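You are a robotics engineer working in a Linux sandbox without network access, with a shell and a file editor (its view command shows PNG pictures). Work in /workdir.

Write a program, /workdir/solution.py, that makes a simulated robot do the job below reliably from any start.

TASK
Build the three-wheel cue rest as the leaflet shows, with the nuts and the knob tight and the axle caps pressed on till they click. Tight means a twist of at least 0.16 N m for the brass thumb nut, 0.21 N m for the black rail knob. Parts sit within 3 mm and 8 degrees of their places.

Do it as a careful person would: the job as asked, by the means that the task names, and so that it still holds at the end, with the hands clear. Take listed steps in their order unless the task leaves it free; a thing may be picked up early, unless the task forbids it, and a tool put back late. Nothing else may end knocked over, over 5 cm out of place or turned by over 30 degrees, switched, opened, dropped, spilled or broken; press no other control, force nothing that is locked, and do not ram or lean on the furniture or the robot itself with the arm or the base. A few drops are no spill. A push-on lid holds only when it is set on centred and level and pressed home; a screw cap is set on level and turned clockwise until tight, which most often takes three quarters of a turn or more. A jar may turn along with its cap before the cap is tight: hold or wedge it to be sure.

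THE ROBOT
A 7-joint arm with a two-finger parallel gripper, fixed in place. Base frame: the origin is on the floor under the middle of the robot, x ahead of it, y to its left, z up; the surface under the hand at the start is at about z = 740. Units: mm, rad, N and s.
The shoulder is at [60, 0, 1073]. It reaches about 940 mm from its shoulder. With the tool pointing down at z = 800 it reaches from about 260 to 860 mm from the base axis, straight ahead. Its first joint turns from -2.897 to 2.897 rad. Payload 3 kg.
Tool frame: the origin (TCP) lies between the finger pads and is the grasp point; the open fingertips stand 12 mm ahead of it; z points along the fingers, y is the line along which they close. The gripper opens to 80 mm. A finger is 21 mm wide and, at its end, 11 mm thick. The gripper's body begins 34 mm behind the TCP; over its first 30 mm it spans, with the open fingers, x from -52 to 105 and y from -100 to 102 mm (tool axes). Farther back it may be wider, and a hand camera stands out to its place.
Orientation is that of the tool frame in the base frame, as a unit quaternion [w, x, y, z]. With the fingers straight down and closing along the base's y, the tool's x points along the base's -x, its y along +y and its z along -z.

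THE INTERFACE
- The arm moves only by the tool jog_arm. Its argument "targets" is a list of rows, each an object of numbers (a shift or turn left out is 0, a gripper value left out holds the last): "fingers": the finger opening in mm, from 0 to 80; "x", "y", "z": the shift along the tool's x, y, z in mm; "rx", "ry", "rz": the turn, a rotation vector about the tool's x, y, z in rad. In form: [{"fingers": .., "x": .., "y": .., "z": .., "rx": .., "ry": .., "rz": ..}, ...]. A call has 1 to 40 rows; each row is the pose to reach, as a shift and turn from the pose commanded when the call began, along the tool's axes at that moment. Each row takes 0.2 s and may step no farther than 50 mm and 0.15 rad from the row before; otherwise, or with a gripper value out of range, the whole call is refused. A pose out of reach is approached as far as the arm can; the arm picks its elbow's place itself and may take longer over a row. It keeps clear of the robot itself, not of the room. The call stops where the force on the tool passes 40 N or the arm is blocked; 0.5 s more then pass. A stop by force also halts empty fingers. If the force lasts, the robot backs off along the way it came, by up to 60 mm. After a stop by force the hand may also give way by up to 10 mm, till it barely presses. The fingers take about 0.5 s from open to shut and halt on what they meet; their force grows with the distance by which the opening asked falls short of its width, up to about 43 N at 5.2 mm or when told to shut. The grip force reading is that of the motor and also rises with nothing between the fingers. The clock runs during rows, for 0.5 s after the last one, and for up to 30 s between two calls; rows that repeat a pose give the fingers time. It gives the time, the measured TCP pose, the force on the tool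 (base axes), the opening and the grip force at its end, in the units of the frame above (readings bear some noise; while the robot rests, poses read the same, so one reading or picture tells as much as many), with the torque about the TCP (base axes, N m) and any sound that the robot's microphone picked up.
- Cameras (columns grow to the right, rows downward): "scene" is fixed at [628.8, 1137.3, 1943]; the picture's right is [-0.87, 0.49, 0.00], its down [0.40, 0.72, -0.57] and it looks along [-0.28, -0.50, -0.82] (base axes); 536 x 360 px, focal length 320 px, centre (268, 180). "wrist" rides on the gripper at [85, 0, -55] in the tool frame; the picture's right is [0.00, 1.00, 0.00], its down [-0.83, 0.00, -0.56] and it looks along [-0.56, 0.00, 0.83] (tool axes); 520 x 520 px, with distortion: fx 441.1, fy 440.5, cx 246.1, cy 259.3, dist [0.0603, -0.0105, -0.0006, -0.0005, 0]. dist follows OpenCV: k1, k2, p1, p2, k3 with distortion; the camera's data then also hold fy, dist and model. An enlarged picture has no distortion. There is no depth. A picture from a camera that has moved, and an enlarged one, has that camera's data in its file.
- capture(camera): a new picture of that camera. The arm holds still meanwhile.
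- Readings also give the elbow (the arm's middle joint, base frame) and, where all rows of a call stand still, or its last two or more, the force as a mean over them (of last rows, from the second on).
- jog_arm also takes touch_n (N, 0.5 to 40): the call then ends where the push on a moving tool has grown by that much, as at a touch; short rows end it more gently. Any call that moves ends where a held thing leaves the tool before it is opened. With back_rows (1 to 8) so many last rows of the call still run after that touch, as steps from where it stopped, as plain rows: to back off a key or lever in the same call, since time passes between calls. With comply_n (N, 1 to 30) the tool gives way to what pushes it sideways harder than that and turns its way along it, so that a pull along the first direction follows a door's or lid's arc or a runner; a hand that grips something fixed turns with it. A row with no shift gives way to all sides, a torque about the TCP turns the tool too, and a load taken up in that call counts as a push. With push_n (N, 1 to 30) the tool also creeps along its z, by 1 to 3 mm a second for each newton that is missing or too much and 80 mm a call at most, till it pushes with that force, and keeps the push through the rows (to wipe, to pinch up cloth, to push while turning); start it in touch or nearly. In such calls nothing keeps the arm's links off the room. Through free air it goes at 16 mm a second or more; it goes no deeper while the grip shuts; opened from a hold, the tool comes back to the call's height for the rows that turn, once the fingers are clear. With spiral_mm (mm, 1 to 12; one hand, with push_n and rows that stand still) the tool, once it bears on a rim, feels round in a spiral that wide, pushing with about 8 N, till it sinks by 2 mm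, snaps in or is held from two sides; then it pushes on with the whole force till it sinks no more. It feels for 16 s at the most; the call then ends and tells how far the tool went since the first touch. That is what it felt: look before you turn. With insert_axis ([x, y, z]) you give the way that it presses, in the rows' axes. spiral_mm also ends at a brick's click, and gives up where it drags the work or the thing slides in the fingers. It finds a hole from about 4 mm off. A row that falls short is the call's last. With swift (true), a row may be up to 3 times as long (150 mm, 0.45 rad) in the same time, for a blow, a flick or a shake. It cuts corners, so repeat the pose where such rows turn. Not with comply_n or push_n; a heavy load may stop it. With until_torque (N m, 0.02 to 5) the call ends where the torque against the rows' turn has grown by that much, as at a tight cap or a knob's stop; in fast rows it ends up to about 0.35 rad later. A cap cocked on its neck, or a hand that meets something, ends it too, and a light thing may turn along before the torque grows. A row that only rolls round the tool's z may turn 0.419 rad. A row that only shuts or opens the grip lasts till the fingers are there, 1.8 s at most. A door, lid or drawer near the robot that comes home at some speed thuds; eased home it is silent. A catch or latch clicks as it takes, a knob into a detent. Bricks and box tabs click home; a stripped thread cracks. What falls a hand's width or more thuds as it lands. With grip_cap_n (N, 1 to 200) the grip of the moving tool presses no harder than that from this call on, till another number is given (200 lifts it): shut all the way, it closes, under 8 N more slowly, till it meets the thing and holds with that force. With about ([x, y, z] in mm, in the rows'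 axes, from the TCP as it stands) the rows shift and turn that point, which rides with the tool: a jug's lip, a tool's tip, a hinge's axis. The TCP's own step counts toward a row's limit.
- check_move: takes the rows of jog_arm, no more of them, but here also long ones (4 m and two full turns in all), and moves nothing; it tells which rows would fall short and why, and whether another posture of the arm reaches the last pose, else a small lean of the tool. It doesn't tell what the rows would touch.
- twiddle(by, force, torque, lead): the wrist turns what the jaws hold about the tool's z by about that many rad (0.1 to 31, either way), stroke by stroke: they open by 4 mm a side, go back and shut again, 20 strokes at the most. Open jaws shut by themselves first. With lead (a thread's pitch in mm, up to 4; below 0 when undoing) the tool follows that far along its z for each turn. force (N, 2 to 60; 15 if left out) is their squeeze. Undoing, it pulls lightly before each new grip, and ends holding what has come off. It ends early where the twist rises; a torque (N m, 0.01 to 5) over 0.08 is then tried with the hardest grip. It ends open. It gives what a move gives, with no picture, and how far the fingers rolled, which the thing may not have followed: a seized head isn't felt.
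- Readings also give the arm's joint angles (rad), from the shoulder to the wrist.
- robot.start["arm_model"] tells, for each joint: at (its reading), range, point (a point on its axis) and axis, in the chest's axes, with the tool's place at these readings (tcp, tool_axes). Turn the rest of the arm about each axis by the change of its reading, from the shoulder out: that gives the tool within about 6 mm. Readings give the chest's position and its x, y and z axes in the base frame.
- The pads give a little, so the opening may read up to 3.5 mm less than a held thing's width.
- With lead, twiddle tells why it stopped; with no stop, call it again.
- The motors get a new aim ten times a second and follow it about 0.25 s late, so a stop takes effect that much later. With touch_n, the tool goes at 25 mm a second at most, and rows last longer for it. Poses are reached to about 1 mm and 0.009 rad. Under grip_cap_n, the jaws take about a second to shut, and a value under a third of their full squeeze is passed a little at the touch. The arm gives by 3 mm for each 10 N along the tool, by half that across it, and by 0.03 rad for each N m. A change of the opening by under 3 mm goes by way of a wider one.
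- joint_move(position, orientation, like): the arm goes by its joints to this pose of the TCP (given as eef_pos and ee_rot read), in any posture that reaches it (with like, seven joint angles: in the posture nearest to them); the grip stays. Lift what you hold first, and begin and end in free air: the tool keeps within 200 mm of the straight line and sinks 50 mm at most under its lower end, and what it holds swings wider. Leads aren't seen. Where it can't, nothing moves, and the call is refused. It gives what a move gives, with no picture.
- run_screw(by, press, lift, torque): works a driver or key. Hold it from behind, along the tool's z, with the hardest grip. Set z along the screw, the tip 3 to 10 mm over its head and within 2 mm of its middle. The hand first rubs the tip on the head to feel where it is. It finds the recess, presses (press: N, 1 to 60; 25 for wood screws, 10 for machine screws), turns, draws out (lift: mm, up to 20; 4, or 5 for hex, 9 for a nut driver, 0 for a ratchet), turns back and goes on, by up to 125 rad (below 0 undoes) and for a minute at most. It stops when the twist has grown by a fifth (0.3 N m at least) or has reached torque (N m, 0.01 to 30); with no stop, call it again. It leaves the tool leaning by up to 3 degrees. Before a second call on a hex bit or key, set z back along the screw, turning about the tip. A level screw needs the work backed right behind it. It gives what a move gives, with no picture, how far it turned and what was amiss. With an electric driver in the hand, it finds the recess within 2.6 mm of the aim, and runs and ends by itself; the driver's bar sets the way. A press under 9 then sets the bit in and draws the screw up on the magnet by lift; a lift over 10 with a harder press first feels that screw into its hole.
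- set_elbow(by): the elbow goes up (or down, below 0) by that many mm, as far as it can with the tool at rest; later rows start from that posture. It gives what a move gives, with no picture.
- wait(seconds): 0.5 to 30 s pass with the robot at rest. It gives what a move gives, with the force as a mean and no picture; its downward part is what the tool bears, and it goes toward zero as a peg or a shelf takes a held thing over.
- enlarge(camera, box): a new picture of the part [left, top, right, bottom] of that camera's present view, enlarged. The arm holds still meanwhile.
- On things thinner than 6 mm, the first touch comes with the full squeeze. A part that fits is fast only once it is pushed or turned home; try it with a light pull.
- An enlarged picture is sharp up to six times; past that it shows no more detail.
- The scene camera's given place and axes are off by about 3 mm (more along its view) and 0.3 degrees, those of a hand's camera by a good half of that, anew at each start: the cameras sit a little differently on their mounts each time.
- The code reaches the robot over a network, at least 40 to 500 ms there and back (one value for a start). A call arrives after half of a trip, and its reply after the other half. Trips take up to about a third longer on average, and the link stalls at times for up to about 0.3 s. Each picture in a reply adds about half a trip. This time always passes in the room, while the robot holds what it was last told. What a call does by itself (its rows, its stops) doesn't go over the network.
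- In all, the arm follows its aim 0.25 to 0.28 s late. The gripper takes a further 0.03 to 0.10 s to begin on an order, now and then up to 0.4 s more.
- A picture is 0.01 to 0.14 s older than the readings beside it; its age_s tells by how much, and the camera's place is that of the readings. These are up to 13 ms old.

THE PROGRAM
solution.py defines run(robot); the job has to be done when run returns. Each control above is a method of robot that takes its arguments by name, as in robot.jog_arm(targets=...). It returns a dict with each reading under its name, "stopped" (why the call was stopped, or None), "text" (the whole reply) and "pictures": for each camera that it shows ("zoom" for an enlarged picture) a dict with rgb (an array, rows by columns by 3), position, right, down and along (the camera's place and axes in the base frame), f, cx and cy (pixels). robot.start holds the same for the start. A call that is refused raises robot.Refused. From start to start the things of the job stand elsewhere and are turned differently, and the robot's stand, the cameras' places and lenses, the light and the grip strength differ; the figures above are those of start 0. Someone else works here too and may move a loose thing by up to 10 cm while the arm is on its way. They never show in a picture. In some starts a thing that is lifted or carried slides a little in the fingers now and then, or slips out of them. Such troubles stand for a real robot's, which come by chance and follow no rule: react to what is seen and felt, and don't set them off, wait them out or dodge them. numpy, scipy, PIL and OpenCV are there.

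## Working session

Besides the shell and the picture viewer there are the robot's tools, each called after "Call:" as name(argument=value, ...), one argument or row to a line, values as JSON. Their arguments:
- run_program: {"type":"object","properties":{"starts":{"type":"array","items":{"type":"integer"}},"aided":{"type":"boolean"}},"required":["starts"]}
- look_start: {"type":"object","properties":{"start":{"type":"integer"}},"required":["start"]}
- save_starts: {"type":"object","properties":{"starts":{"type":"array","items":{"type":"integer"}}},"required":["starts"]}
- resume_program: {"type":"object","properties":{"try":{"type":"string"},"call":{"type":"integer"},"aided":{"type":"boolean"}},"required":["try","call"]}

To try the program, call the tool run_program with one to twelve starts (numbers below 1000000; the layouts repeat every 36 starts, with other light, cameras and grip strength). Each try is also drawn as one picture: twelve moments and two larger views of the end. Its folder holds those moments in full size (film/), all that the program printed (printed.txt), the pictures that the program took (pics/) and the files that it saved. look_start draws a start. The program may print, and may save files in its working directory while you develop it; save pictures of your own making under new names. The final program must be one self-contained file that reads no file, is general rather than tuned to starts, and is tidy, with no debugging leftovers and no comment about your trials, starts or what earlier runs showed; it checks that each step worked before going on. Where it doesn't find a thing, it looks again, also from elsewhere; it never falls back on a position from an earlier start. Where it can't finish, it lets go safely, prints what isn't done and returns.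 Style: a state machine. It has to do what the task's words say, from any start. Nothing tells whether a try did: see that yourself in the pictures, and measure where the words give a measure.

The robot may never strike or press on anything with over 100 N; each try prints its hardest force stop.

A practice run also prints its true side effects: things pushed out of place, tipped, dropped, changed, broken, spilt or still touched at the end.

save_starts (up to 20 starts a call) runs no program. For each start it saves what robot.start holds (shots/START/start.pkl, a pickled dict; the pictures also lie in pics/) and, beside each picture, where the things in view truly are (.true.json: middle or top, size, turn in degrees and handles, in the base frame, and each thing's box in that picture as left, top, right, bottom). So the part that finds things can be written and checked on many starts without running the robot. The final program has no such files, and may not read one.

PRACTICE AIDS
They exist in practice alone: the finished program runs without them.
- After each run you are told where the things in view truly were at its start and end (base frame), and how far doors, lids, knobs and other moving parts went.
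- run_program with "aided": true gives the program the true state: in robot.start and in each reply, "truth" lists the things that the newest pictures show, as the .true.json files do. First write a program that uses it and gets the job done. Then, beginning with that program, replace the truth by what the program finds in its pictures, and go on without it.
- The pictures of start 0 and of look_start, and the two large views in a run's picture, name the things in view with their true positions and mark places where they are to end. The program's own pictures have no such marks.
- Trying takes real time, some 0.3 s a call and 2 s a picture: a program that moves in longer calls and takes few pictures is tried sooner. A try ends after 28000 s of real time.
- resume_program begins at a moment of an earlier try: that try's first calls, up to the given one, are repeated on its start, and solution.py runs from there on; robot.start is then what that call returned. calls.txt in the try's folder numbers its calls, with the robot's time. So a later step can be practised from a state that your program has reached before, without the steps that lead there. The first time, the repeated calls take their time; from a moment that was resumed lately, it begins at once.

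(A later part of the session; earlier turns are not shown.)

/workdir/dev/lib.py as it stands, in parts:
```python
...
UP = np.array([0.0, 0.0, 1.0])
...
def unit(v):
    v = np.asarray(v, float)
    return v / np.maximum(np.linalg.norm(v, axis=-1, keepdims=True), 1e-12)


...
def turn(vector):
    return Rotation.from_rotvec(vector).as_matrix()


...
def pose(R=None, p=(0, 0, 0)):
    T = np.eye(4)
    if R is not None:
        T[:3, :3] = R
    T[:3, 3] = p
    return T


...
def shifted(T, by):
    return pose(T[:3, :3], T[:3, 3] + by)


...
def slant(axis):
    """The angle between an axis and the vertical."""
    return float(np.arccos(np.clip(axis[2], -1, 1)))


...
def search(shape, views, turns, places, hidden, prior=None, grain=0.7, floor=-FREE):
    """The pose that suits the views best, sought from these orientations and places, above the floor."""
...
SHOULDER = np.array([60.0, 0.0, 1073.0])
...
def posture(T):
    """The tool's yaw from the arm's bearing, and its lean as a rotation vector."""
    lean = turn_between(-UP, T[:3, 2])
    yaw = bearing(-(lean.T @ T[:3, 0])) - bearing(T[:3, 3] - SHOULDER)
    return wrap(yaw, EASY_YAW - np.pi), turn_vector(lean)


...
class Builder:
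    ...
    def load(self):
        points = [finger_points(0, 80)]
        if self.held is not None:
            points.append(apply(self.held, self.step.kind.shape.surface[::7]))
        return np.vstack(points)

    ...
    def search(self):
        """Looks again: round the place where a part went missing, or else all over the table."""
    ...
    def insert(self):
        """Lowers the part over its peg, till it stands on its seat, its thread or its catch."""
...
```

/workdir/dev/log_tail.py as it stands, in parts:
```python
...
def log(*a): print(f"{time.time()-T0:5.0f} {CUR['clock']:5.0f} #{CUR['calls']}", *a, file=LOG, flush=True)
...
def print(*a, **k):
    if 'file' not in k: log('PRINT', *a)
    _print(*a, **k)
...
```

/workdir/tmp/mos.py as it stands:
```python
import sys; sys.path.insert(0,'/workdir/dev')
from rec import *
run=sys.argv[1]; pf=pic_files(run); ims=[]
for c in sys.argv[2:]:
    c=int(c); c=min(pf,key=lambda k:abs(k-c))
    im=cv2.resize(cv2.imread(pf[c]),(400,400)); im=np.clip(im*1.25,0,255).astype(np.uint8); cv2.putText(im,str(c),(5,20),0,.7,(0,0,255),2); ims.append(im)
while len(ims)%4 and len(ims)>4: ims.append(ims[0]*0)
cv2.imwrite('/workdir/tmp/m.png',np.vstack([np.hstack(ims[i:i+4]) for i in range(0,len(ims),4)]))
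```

```bash
cd /workdir && export OMP_NUM_THREADS=1 OPENBLAS_NUM_THREADS=1 && cat > dev/t_bend.py <<'E'
import sys; sys.path.insert(0,'/workdir/dev')
from rec import *
import re
M=pickle.load(open('/workdir/shots/0/start.pkl','rb'))['arm_model']
def fk(q):
    T=np.eye(4)
    for a,p,ax,x in zip(M['at'],M['point'],M['axis'],q):
        R=turn(unit(ax)*(x-a)); T=T@pose(R,p-R@np.array(p))
    return shifted(T@pose(np.array(M['tool_axes']).T,M['tcp']),UP*1073)
def bend(T):
    z=T[:3,2]; way=unit((T[:3,3]-SHOULDER)*[1,1,0])
    wrist=T[:3,3]-207*z-88*unit(way-z*(way@z))-SHOULDER
    d=np.linalg.norm(wrist); way=unit(wrist*[1,1,0])
    drop=np.arccos(np.clip((d*d+393**2-327**2)/(2*d*393),-1,1))+0.21-np.arcsin(wrist[2]/d)
    return np.arctan2(-z[2],z@way)-drop
if __name__=='__main__':
    for f in sorted(glob.glob('/workdir/runs/02[12]_start*/log.txt')):
        Q=[(l.split()[2],np.array(m[1].split(),float)) for l in open(f) if (m:=re.search(r' q \[(.*?)\]',l))]
        last=None
        for c,q in Q:
            if (abs(q[4])>1.2 or q[5]<0.25) and (last is None or np.abs(q-last).max()>.1): T=fk(q); print(f.split('/')[3],c,q.round(2),'bend %.2f'%bend(T),'r %.0f z %.0f'%(np.hypot(*(T[:2,3]-SHOULDER[:2])),T[2,3]),'yaw %.2f lean %.2f'%(posture(T)[0],slant(-T[:3,2])))
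            last=q
    A=np.array([(q[5],bend(fk(q))) for c,q in Q]); print(A[::6].T.round(2))
E
python3 dev/t_bend.py | cut -c1-150
```

```text
021_start0 #907 [-1.74  0.65  1.15  2.56  0.72 -0.28 -1.5 ] bend -0.31 r 510 z 849 yaw 0.54 lean 0.60
021_start0 #1113 [-1.31  0.06  0.14  2.75  1.28  0.61 -2.56] bend 0.15 r 366 z 835 yaw 1.25 lean 0.60
021_start12 #104 [-0.46  0.6   0.12  1.97  0.56  0.17 -0.92] bend 0.12 r 680 z 849 yaw 0.39 lean 0.46
021_start19 #97 [ 0.21  0.42  0.13  2.25 -0.9   0.17 -0.48] bend 0.05 r 583 z 847 yaw 1.25 lean 0.38
021_start19 #224 [-0.02  0.1  -0.02  2.75 -1.37 -0.04  1.24] bend -0.14 r 391 z 846 yaw -0.11 lean 0.30
021_start19 #265 [ 0.27 -0.01 -0.15  2.85  0.45  0.21 -1.11] bend 0.18 r 375 z 848 yaw 0.72 lean 0.14
021_start19 #315 [ 0.25  0.04  0.05  2.8   1.54  0.03 -1.62] bend -0.15 r 362 z 844 yaw 0.31 lean 0.30
021_start19 #344 [-0.21 -0.01  0.34  2.85  0.48  0.21 -1.14] bend 0.18 r 375 z 848 yaw 0.73 lean 0.15
021_start19 #423 [ 0.18  0.04  0.12  2.81  1.49  0.03 -1.59] bend -0.14 r 360 z 842 yaw 0.33 lean 0.29
021_start19 #551 [ 0.14 -0.01 -0.02  2.85  0.46  0.21 -1.13] bend 0.18 r 375 z 848 yaw 0.73 lean 0.15
021_start19 #740 [ 0.41 -0.01 -0.3   2.84  0.45  0.21 -1.12] bend 0.18 r 380 z 851 yaw 0.73 lean 0.15
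021_start19 #790 [ 0.21 -0.01 -0.09  2.85  0.43  0.21 -1.1 ] bend 0.19 r 375 z 848 yaw 0.73 lean 0.14
021_start8 #470 [ 1.54  0.44 -0.04  2.24 -0.07  0.16  0.17] bend 0.16 r 600 z 845 yaw -0.10 lean 0.30
021_start8 #482 [ 1.55  0.33 -0.08  2.46 -0.06  0.06  0.16] bend 0.06 r 534 z 841 yaw -0.09 lean 0.29
021_start8 #587 [ 1.78  0.34 -0.24  2.45  0.3   0.07 -0.1 ] bend 0.06 r 535 z 843 yaw -0.11 lean 0.30
022_start36 #1034 [-1.32 -0.02  0.48  2.79 -1.93  0.28  2.07] bend -0.37 r 365 z 850 yaw -0.25 lean 0.54
022_start39 #653 [ 0.36  0.49  0.44  2.47 -1.84  0.29  2.07] bend -0.27 r 429 z 757 yaw -0.50 lean 0.30
022_start39 #657 [ 0.32  0.22  0.5   2.62 -1.39  0.21  1.68] bend -0.07 r 427 z 829 yaw -0.50 lean 0.30
022_start39 #669 [-0.51  0.79  1.    2.65 -0.83  0.14 -0.91] bend 0.01 r 424 z 807 yaw 1.14 lean 0.55
022_start39 #673 [-0.61  0.78  1.11  2.68 -0.79  0.2  -0.91] bend 0.07 r 421 z 827 yaw 1.12 lean 0.55
022_start39 #687 [ 0.5   0.29  0.54  2.64  1.03  0.07 -1.77] bend -0.04 r 424 z 804 yaw 0.79 lean 0.30
022_start39 #704 [ 1.13  0.41 -0.18  2.44 -2.37  0.24 -0.3 ] bend -0.58 r 432 z 767 yaw 2.65 lean 0.53
022_start39 #708 [ 1.22  0.21 -0.33  2.54 -2.09  0.16 -0.65] bend -0.40 r 432 z 831 yaw 2.66 lean 0.52
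022_start41 #845 [-0.06  0.53  0.54  2.74  0.07 -0.58 -0.51] bend -0.59 r 455 z 799 yaw 0.24 lean 0.56
022_start41 #849 [-0.13  0.4   0.61  2.79  0.03 -0.49 -0.44] bend -0.50 r 451 z 829 yaw 0.24 lean 0.55
022_start41 #862 [-0.12  0.5   0.59  2.76  0.04 -0.57 -3.64] bend -0.59 r 455 z 812 yaw 3.39 lean 0.57
022_start41 #1285 [ 0.26  0.64  0.42  2.14 -2.45 -0.57  0.86] bend 0.16 r 432 z 832 yaw 1.23 lean 0.60
022_start44 #419 [ 0.76  0.13 -0.47  2.7  -0.86  0.09  1.3 ] bend 0.01 r 432 z 849 yaw -0.53 lean 0.30
022_start47 #1154 [-0.91  1.12  1.37  2.12 -1.27  1.18 -2.74] bend 0.59 r 551 z 866 yaw 3.50 lean 0.00
022_start47 #1162 [-0.5   1.24  1.27  1.55 -1.22  1.29 -2.92] bend 0.84 r 690 z 868 yaw 3.49 lean 0.00
022_start47 #1170 [-0.81  1.2   1.29  1.74 -1.23  1.25 -2.86] bend 0.75 r 648 z 864 yaw 3.49 lean 0.00
022_start47 #1178 [-0.82  1.15  1.36  1.94 -1.23  1.24 -2.8 ] bend 0.70 r 598 z 880 yaw 3.49 lean 0.00
022_start47 #1186 [-0.67  1.19  1.32  1.73 -1.22  1.27 -2.87] bend 0.78 r 652 z 883 yaw 3.50 lean 0.01
022_start47 #1194 [-0.78  1.18  1.33  1.79 -1.22  1.27 -2.85] bend 0.76 r 636 z 880 yaw 3.50 lean 0.00
022_start51 #117 [ 0.69 -0.14  0.59  2.92 -0.04  0.21  0.62] bend 0.21 r 364 z 868 yaw -0.54 lean 0.15
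022_start51 #474 [ 1.02  0.15 -0.45  2.67 -0.8   0.1   1.25] bend 0.03 r 445 z 850 yaw -0.53 lean 0.30
022_start51 #1232 [ 0.02  0.56 -0.06  2.25 -1.65 -0.57  0.61] bend -0.19 r 501 z 831 yaw 0.78 lean 0.60
022_start51 #1348 [-0.08  0.59  0.05  2.14 -1.9  -0.57  0.76] bend -0.09 r 504 z 836 yaw 0.88 lean 0.60
022_start53 #1165 [-0.18  1.03  1.37  2.22 -1.22  1.11 -2.74] bend 0.56 r 522 z 868 yaw 3.50 lean 0.00
[[0.66 0.9  0.82 0.99 0.93]
 [0.52 0.63 0.59 0.57 0.47]]
```

```bash
cd /workdir && W=165 dev/lq 022_start39 632 725 | grep -v "locate axle\|locate washer" | head -40; echo; W=165 dev/lq 022_start41 825 885 | grep -v "locate axle\|locate washer" | head -24
```

```text
#638 on_peg [ 0.4 -0.01 -0.01 0. -0.01 0. ] ag [0.51 0.45] truth d [-0.71 0.02 -0.1 ] tilt 0
#647 locate spacer [303.69 351.77 745.7 ] tilt 27 ag [0.38 0.24] spot [0.18 1.21] truth d [ 47.31 121.23 29.3 ] tilt 0
#647 grasp w 15 27 yaw -0.50 lean 0.30 held [3.5 0. 9.6] [0.18 0. ] r 428
#653 PRINT spacer: the fingers missed the part
#653 RECOVER 10 spacer hitches 1 q [ 0.36 0.49 0.44 2.47 -1.84 0.29 2.07] elbow z 1315.6
#665 locate spacer [300.86 351.88 747.94] tilt 31 ag [0.21 0.44] spot [ 2.83 -0.11] truth d [ 50.14 121.12 27.06] tilt 0
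#665 grasp w 15 27 yaw 1.13 lean 0.55 held [ 0.46 0. 10.35] [0. 0.] r 424
#669 PRINT spacer: the part isn't where it was
#669 RECOVER 10 spacer hitches 2 q [-0.51 0.79 1. 2.65 -0.83 0.14 -0.91] elbow z 1263.9
#675 joint_move [ 0.88 -0.03 0.08 2.48 -0. 0.7 -0.78]
#683 locate spacer [301.25 352.75 746.28] tilt 26 ag [0.23 0.39] spot [-0.38 -0.87] truth d [ 49.75 120.25 28.72] tilt 0
#683 grasp w 15 23 yaw 0.80 lean 0.30 held [ 0.12 0. 10. ] [ 0.16 -0. ] r 425
#687 PRINT spacer: the part isn't where it was
#687 RECOVER 10 spacer hitches 3 q [ 0.5 0.29 0.54 2.64 1.03 0.07 -1.77] elbow z 1353.7
#699 locate spacer [303.89 352.34 745.63] tilt 30 ag [0.38 0.25] spot [-2.64 0.41] truth d [ 47.11 120.66 29.37] tilt 0
#699 grasp w 15 27 yaw 2.66 lean 0.52 held [-6.5 0. 9.6] [ 0. -0.] r 429
#704 {'touch_n': 5} ['r 11: touch'] [-0.7, 0.7, -0.3] 26.7
#704 PRINT spacer: the fingers met something
#704 RECOVER 10 spacer hitches 4 q [ 1.13 0.41 -0.18 2.44 -2.37 0.24 -0.3 ] elbow z 1329.6
#717 locate spacer [300.76 353.47 746.12] tilt 30 ag [0.19 0.43] spot [ 3.13 -1.14] truth d [ 50.24 119.53 28.88] tilt 0
#725 locate spacer [634.62 169.64 744.22] tilt 1 ag [0.62 0.66] spot [-1.98 -1.38] truth d [-0.62 0.36 -0.22] tilt 0
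#725 grasp w 15 27 yaw 0.76 lean 0.02 held [-0. -0. 9.6] [-0. -0.] r 599

#831 on_peg [ 0.4 0.17 -0.3 0. -0. 0. ] ag [0.64 0.65] truth d [0.24 0.8 0.34] tilt 0
#840 locate wheel [448.95 240.54 750.7 ] tilt 34 ag [0.65 0.65] spot [-0.33 1.57] truth d [0.05 0.46 0.3 ] tilt 34
#840 grasp w 26 38 yaw 0.24 lean 0.55 held [ 0.85 -0. 10.09] [0.04 0. ] r 453
#845 {'touch_n': 5} ['out of reach, approached as far as the arm can: row 4 (row 4: joint 6 at its end (1 is at the shoulder)'] [0.4, 0.6, -0.3] 38.4
#845 PRINT wheel: the fingers met something
#845 RECOVER 13 wheel hitches 1 q [-0.06 0.53 0.54 2.74 0.07 -0.58 -0.51] elbow z 1307.9
#857 locate wheel [448.84 240.25 751.06] tilt 34 ag [0.67 0.67] spot [-0.86 1.8 ] truth d [ 0.16 0.75 -0.06] tilt 34
#857 grasp w 26 38 yaw 3.38 lean 0.59 held [-0.64 0. 9.67] [-0. 0.] r 452
#862 {'touch_n': 5} ['out of reach, approached as far as the arm can: row 1 (row 1: joint 6, 7 at its end (1 is at the shoulder)'] [0.3, -0.2, -0.3] 37.7
#862 PRINT wheel: the fingers met something
#862 RECOVER 13 wheel hitches 2 q [-0.12 0.5 0.59 2.76 0.04 -0.57 -3.64] elbow z 1318.7
#875 locate wheel [449.05 240.39 750.96] tilt 34 ag [0.68 0.68] spot [-1.1 1.55] truth d [-0.05 0.61 0.04] tilt 34
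#875 grasp w 26 38 yaw 0.24 lean 0.55 held [0.72 0. 9.87] [ 0.04 -0. ] r 453
```

```bash
cd /workdir && python3 tmp/mos.py 022_start39 642 643 646 647; grep -h "SURVEY" -A3 runs/022_start39/log.txt | grep "{" | cut -c1-200; python3 - <<'E'
import re,glob,numpy as np
from collections import defaultdict
D=defaultdict(list)
for f in glob.glob('/workdir/runs/0[12][128]_start*/log.txt'):
    for l in open(f):
        m=re.search(r'locate (.*?) \[.*tilt (\d+) ag \[(.*?)\] spot.*truth d \[(.*?)\]',l)
        if m:
            ag=np.array(m[3].split(),float); d=np.linalg.norm(np.array(m[4].split(),float))
            D[m[1],d<3].append(((ag.mean()+ag.min())/2,f.split('/')[3][:3]+f.split('/')[3][9:]+l.split()[2],round(d)))
for k in sorted({k for k,_ in D}):
    t=sorted(D[k,True]); n=sorted(D[k,False])[::-1]
    print(k,len(t),'true low',[(round(float(a),2),b) for a,b,_ in t[:4]],'p5 %.2f'%t[len(t)//20][0]); print('     false high',[(round(float(a),2),b,c) for a,b,c in n[:5]])
E
```

```text
  147    46 #40     {'slide arm': 3, 'wheel': 3, 'clamp bar': 1, 'rail knob': 1, 'thumb nut': 3, 'axle cap': 3, 'washer': 3, 'spacer': 3} [ 0.14 -0.33  1.45] 0.9982978746694908 [ 0.48 -0.22  0.03]
axle cap 201 true low [(0.4, '02255#892'), (0.41, '0185#1221'), (0.41, '0183#966'), (0.43, '01818#1005')] p5 0.48
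     false high [(0.73, '02115#753', 78), (0.72, '02249#706', 345), (0.72, '02115#1445', 78), (0.71, '0183#638', 238), (0.71, '02115#981', 289)]
clamp bar 44 true low [(0.3, '0189#1006'), (0.43, '0217#1609'), (0.44, '02251#1125'), (0.45, '02244#1064')] p5 0.44
     false high [(0.22, '02112#2006', 142)]
rail knob 28 true low [(0.51, '02112#1604'), (0.53, '02112#1630'), (0.53, '02112#1903'), (0.53, '02111#427')] p5 0.53
     false high [(0.5, '02112#1543', 681), (0.45, '02248#985', 668), (0.38, '01818#1046', 369), (0.27, '01814#981', 529), (0.26, '0185#1257', 363)]
slide arm 137 true low [(0.26, '0218#550'), (0.41, '0217#178'), (0.44, '0189#120'), (0.44, '02111#101')] p5 0.45
     false high [(0.37, '0218#572', 26), (0.35, '0218#561', 24), (0.31, '0218#432', 26), (0.25, '02119#304', 114), (0.23, '0218#236', 55)]
spacer 212 true low [(0.36, '02116#913'), (0.37, '01818#630'), (0.38, '02116#1118'), (0.38, '02116#1297')] p5 0.42
     false high [(0.4, '02117#647', 350), (0.34, '02111#283', 233), (0.33, '02111#562', 228), (0.31, '02117#470', 45), (0.3, '0217#348', 331)]
thumb nut 98 true low [(0.29, '0217#865'), (0.33, '02247#315'), (0.35, '0185#417'), (0.38, '02112#736')] p5 0.38
     false high [(0.47, '02243#537', 317), (0.47, '02116#687', 93), (0.46, '02239#403', 176), (0.39, '0181#480', 299), (0.21, '02252#486', 92)]
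washer 126 true low [(0.37, '02117#876'), (0.37, '02117#898'), (0.4, '02117#995'), (0.43, '02255#264')] p5 0.44
     false high [(0.48, '02113#706', 238), (0.47, '02113#617', 239), (0.35, '02113#463', 234), (0.33, '02113#682', 238), (0.32, '02113#593', 238)]
wheel 84 true low [(0.29, '02244#844'), (0.31, '01818#737'), (0.35, '02112#1195'), (0.39, '0185#863')] p5 0.40
     false high []
```

View /workdir/tmp/m.png

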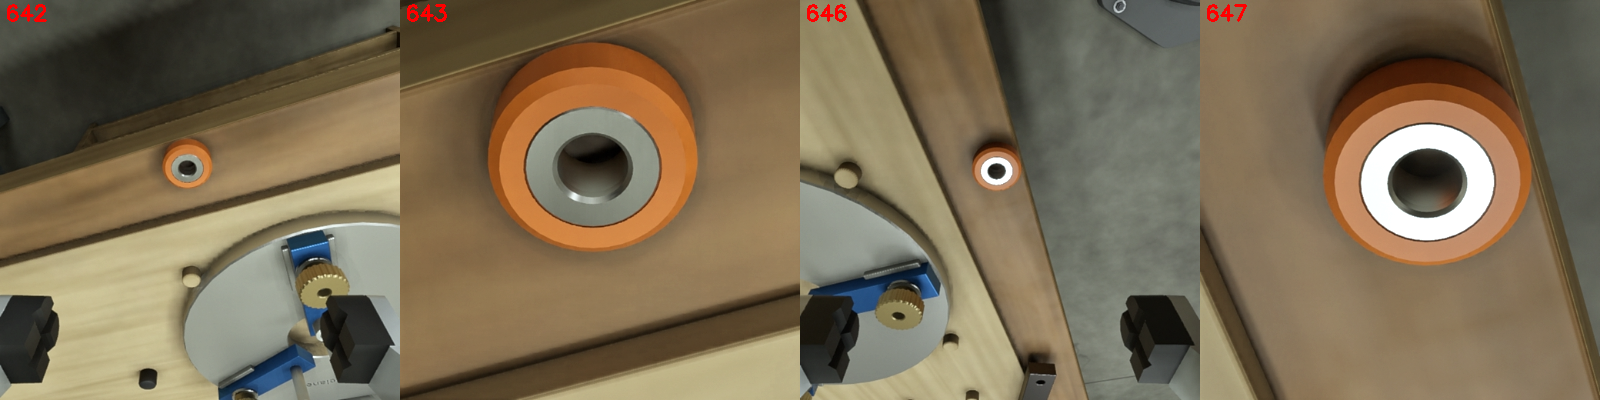

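```bash
cd /workdir && dev/lg 022_start43 528 548 | cut -c1-150 | head -8; dev/lg 022_start39 395 415 | cut -c1-150 | head -8; dev/lg 022_start44 835 845 | cut -c1-150 | head; python3 tmp/mos.py 022_start43 533 537 && cp tmp/m.png tmp/m1.png && python3 tmp/mos.py 022_start44 840 844 && python3 -c "
import cv2,numpy as np
cv2.imwrite('/workdir/tmp/m.png',np.hstack([cv2.imread('/workdir/tmp/m1.png'),cv2.imread('/workdir/tmp/m.png')]))"
```

```text
#528 frame [-0.03 -0.59 -0.1 ] seat [ 0.47 -0.42] ag [0.51]
#528 on_peg [-0.04 0.09 0.34 -0.02 0.02 -0. ] ag [0.53 0.46] truth d [-0.3 -0.1 -0.86] tilt 0
#528 CHOOSE 7 thumb nut hitches 0 q [ 0.37 0.73 0.81 1.85 -0.69 0.87 -2.25] elbow z 1270.1
#528 INSPECT 8 thumb nut hitches 0
#537 locate thumb nut [484.74 175.28 748.08] tilt 1 ag [0.46 0.51] spot [0.93 1.51] truth d [-172.74 263.72 31.92] tilt 0
#537 PICK 8 thumb nut hitches 0
#537 grasp w 26 38 yaw 0.66 lean 0.01 held [0. 0. 8.6] [ 0. -0.] r 460
#547 in_hand [-0.23 0.09 9.23] moved [0.03 0.09 0.36] axis [0. 0.] ag [0.48] w 24.1 truth d [-173.94 263.44 -2.91] tilt 0
#403 locate thumb nut [408.38 292.08 756.82] tilt 1 ag [0.51 0.44] spot [0.92 3.97] truth d [-96.38 144.92 23.18] tilt 0
#403 PICK 7 thumb nut hitches 0
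#403 grasp w 26 38 yaw 0.87 lean 0.01 held [0. 0. 8.6] [-0. 0.] r 455
#413 in_hand [-0.36 0.14 9.21] moved [-0.23 0.14 0.19] axis [-0.01 0. ] ag [0.51] w 24.6 truth d [-96.55 144.78 -12.97] tilt 0
#413 CARRY 7 thumb nut hitches 0
#415 INSERT 7 thumb nut hitches 0
#835 frame [ 0.2 -0.12 0.62] seat [ 0.06 -0.03] ag [0.59] base [ 0.54 -0.02 -0.5 ]
#835 on_peg [-0.49 -0.08 0.04 0. -0. 0. ] ag [0.59 0.64] truth d [-0.55 -0.02 0.13] tilt 0
#835 CHOOSE 12 wheel hitches 0 q [-0.2 0.66 1.21 2.32 -0.93 0.8 -1.66] elbow z 1306.5
#835 INSPECT 13 wheel hitches 0
#844 locate wheel [563.14 465.8 751.29] tilt 43 ag [0.4 0.25] spot [-0.62 0.88] truth d [-0.14 0.2 0.71] tilt 38
#844 PICK 13 wheel hitches 0
#844 grasp w 26 38 yaw -0.00 lean 0.30 held [ 2.95 0. 10.48] [-0.44 0. ] r 692
```

View /workdir/tmp/m.png

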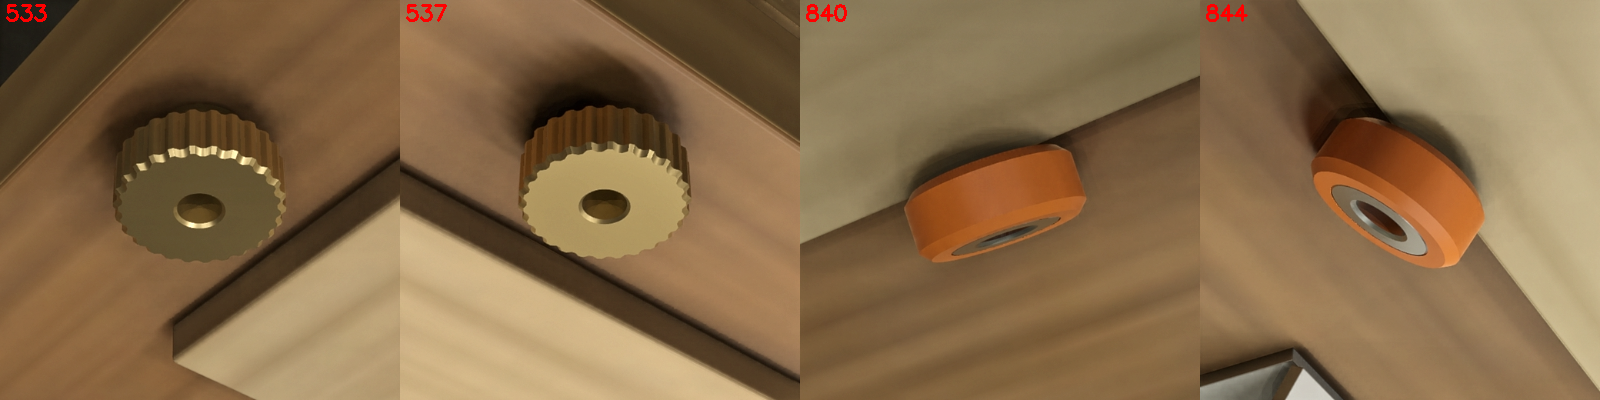

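```bash
cd /workdir && W=150 dev/lq 022_start41 1000 1440 | grep -v "locate washer\|locate spacer\|guess\|on_peg\|height\|until_torque\|in_hand\|check_move" | head -64
```

```text
#1016 {'push_n': 5} ['heard: snap'] [-0.2, 0.5, 5.8] 14.1
#1036 locate axle cap [538.85 198.9 747.4 ] tilt 90 ag [0.55 0.62] spot [-1.36 -0.46] truth d [ 0.15 0.1 -0.4 ] tilt 90
#1036 grasp w 15 21 yaw 0.81 lean 0.75 held [-4.11 0. 9.62] [-0.73 0. ] r 521
#1047 LAY_DOWN 17 axle cap hitches 0
#1050 {'touch_n': 3} ['r 10: touch'] [0.2, 0.6, 0.4] 14.0
#1061 locate axle cap [496.47 282.42 753.95] tilt 0 ag [0.69 0.68] spot [0.28 1.99] truth d [-0.47 0.58 0.05] tilt 0
#1061 grasp w 15 27 yaw 0.73 lean 0.01 held [ 0. -0. 9.3] [-0. 0.] r 520
#1073 {} ['r 9: the held thing left the tool'] [-0.9, 1.7, -0.6] 0.0
#1073 PRINT axle cap: the arm was stopped on its way
#1073 RECOVER 17 axle cap hitches 2 q [ 1.38 0.55 -0.36 2.03 0.31 0.63 -1. ] elbow z 1302.6
#1088 SEARCH 17 axle cap hitches 3
#1094 {'clamp bar': 1, 'rail knob': 1} [-1.71 0.84 3.77] 0.9985132211253546 [ 0.15 -0.43 0.19]
#1094 COMB 17 axle cap hitches 3
#1121 locate axle cap [449.89 557.59 752.85] tilt 87 ag [0.25 0.41] spot [-0.07 -0.37] truth d [-123.89 2.41 42.15] tilt 0
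#1121 DRAG 17 axle cap hitches 3
#1121 PRINT axle cap: the fingers can't get at the part
#1121 RECOVER 17 axle cap hitches 4 q [ 1.22 0.65 -0.3 1.69 0.25 0.84 -1.25] elbow z 1279.7
#1132 locate axle cap [451.91 558.54 757.84] tilt 119 ag [0.27 0.28] spot [-2.03 -0.95] truth d [-125.91 1.46 37.16] tilt 0
#1140 locate axle cap [449.91 557.59 752.7 ] tilt 89 ag [0.51 0.16] spot [-0.02 -0. ] truth d [-123.91 2.41 42.3 ] tilt 0
#1140 SEARCH 17 axle cap hitches 4
#1158 {'clamp bar': 1, 'rail knob': 1, 'axle cap': 2} [-1.71 0.84 3.77] 0.9985132211253546 [ 0.15 -0.43 0.19]
#1166 locate axle cap [455.42 362.15 754.51] tilt 0 ag [0.59 0.62] spot [0.14 2.35] truth d [ 0.58 0.85 -0.51] tilt 0
#1166 grasp w 15 27 yaw 0.83 lean 0.00 held [ 0. -0. 9.3] [0. 0.] r 536
#1190 {'push_n': 5} ['heard: snap'] [1.6, 0.7, 3.9] 14.0
#1209 locate clamp bar [218.09 790.1 753.99] tilt 0 ag [0.48 0.59] spot [-0.02 0.24] truth d [-0.09 0.9 0.01] tilt 0
#1209 grasp w 22 34 yaw 0.81 lean 0.08 held [-17.93 0. 10.58] [-0.08 0. ] r 793
#1249 grasp w 34 46 yaw -0.38 lean 0.00 held [0. 0. 9.1] [-0. 0.] r 461
#1252 grasp w 34 46 yaw 2.76 lean 0.00 held [-0. -0. 9.1] [0. 0.] r 461
#1255 grasp w 34 46 yaw -0.12 lean 0.00 held [-3.5 0. 9.1] [-0. -0.] r 457
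#1258 grasp w 34 46 yaw -0.65 lean 0.00 held [-3.5 0. 9.1] [-0. -0.] r 458
#1261 grasp w 34 46 yaw -0.38 lean 0.15 held [-0.54 -0. 9.06] [ 0.15 -0. ] r 461
#1264 grasp w 34 46 yaw 2.49 lean 0.00 held [3.5 0. 9.1] [ 0. -0.] r 458
#1267 grasp w 34 46 yaw 3.02 lean 0.00 held [ 3.5 -0. 9.1] [ 0. -0.] r 457
#1270 grasp w 34 46 yaw 0.66 lean 0.00 held [ 0. 0. 12.79] [-0. 0.] r 461
#1273 grasp w 34 46 yaw 0.93 lean 0.00 held [ 0. -0. 12.79] [-0. -0.] r 461
#1276 grasp w 34 46 yaw -0.12 lean 0.15 held [-0.72 -0. 10.28] [ 0.15 -0. ] r 462
#1279 grasp w 34 46 yaw 0.40 lean 0.00 held [ 0. 0. 12.79] [-0. 0.] r 461
#1282 grasp w 34 46 yaw 0.14 lean 0.00 held [ 0. -0. 12.79] [-0. -0.] r 461
#1285 DRAG 19 rail knob hitches 0
#1285 PRINT rail knob: the fingers can't get at the part
#1285 RECOVER 19 rail knob hitches 1 q [ 0.26 0.64 0.42 2.14 -2.45 -0.57 0.86] elbow z 1282.1
#1293 {} ['out of reach, approached as far as the arm can: row 7 (row 7: joint 3, 6, 7 at its end (1 is at the shoulder)'] [-0.9, 0.0, 0.3] 80.0
#1294 joint_move [ 1.1 -0.03 0.02 2.48 -0. 0.7 -0.78]
#1298 grasp w 34 46 yaw -0.38 lean 0.00 held [0. 0. 9.1] [0. 0.] r 461
#1436 FINISH 17 axle cap hitches 5
#1439 PRINT The cue rest is built.
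#1439 END 20 hitches [1, 0, 1, 0, 0, 0, 0, 0, 1, 0, 0, 0, 0, 2, 0, 0, 0, 5, 0, 1] cpu 641
```

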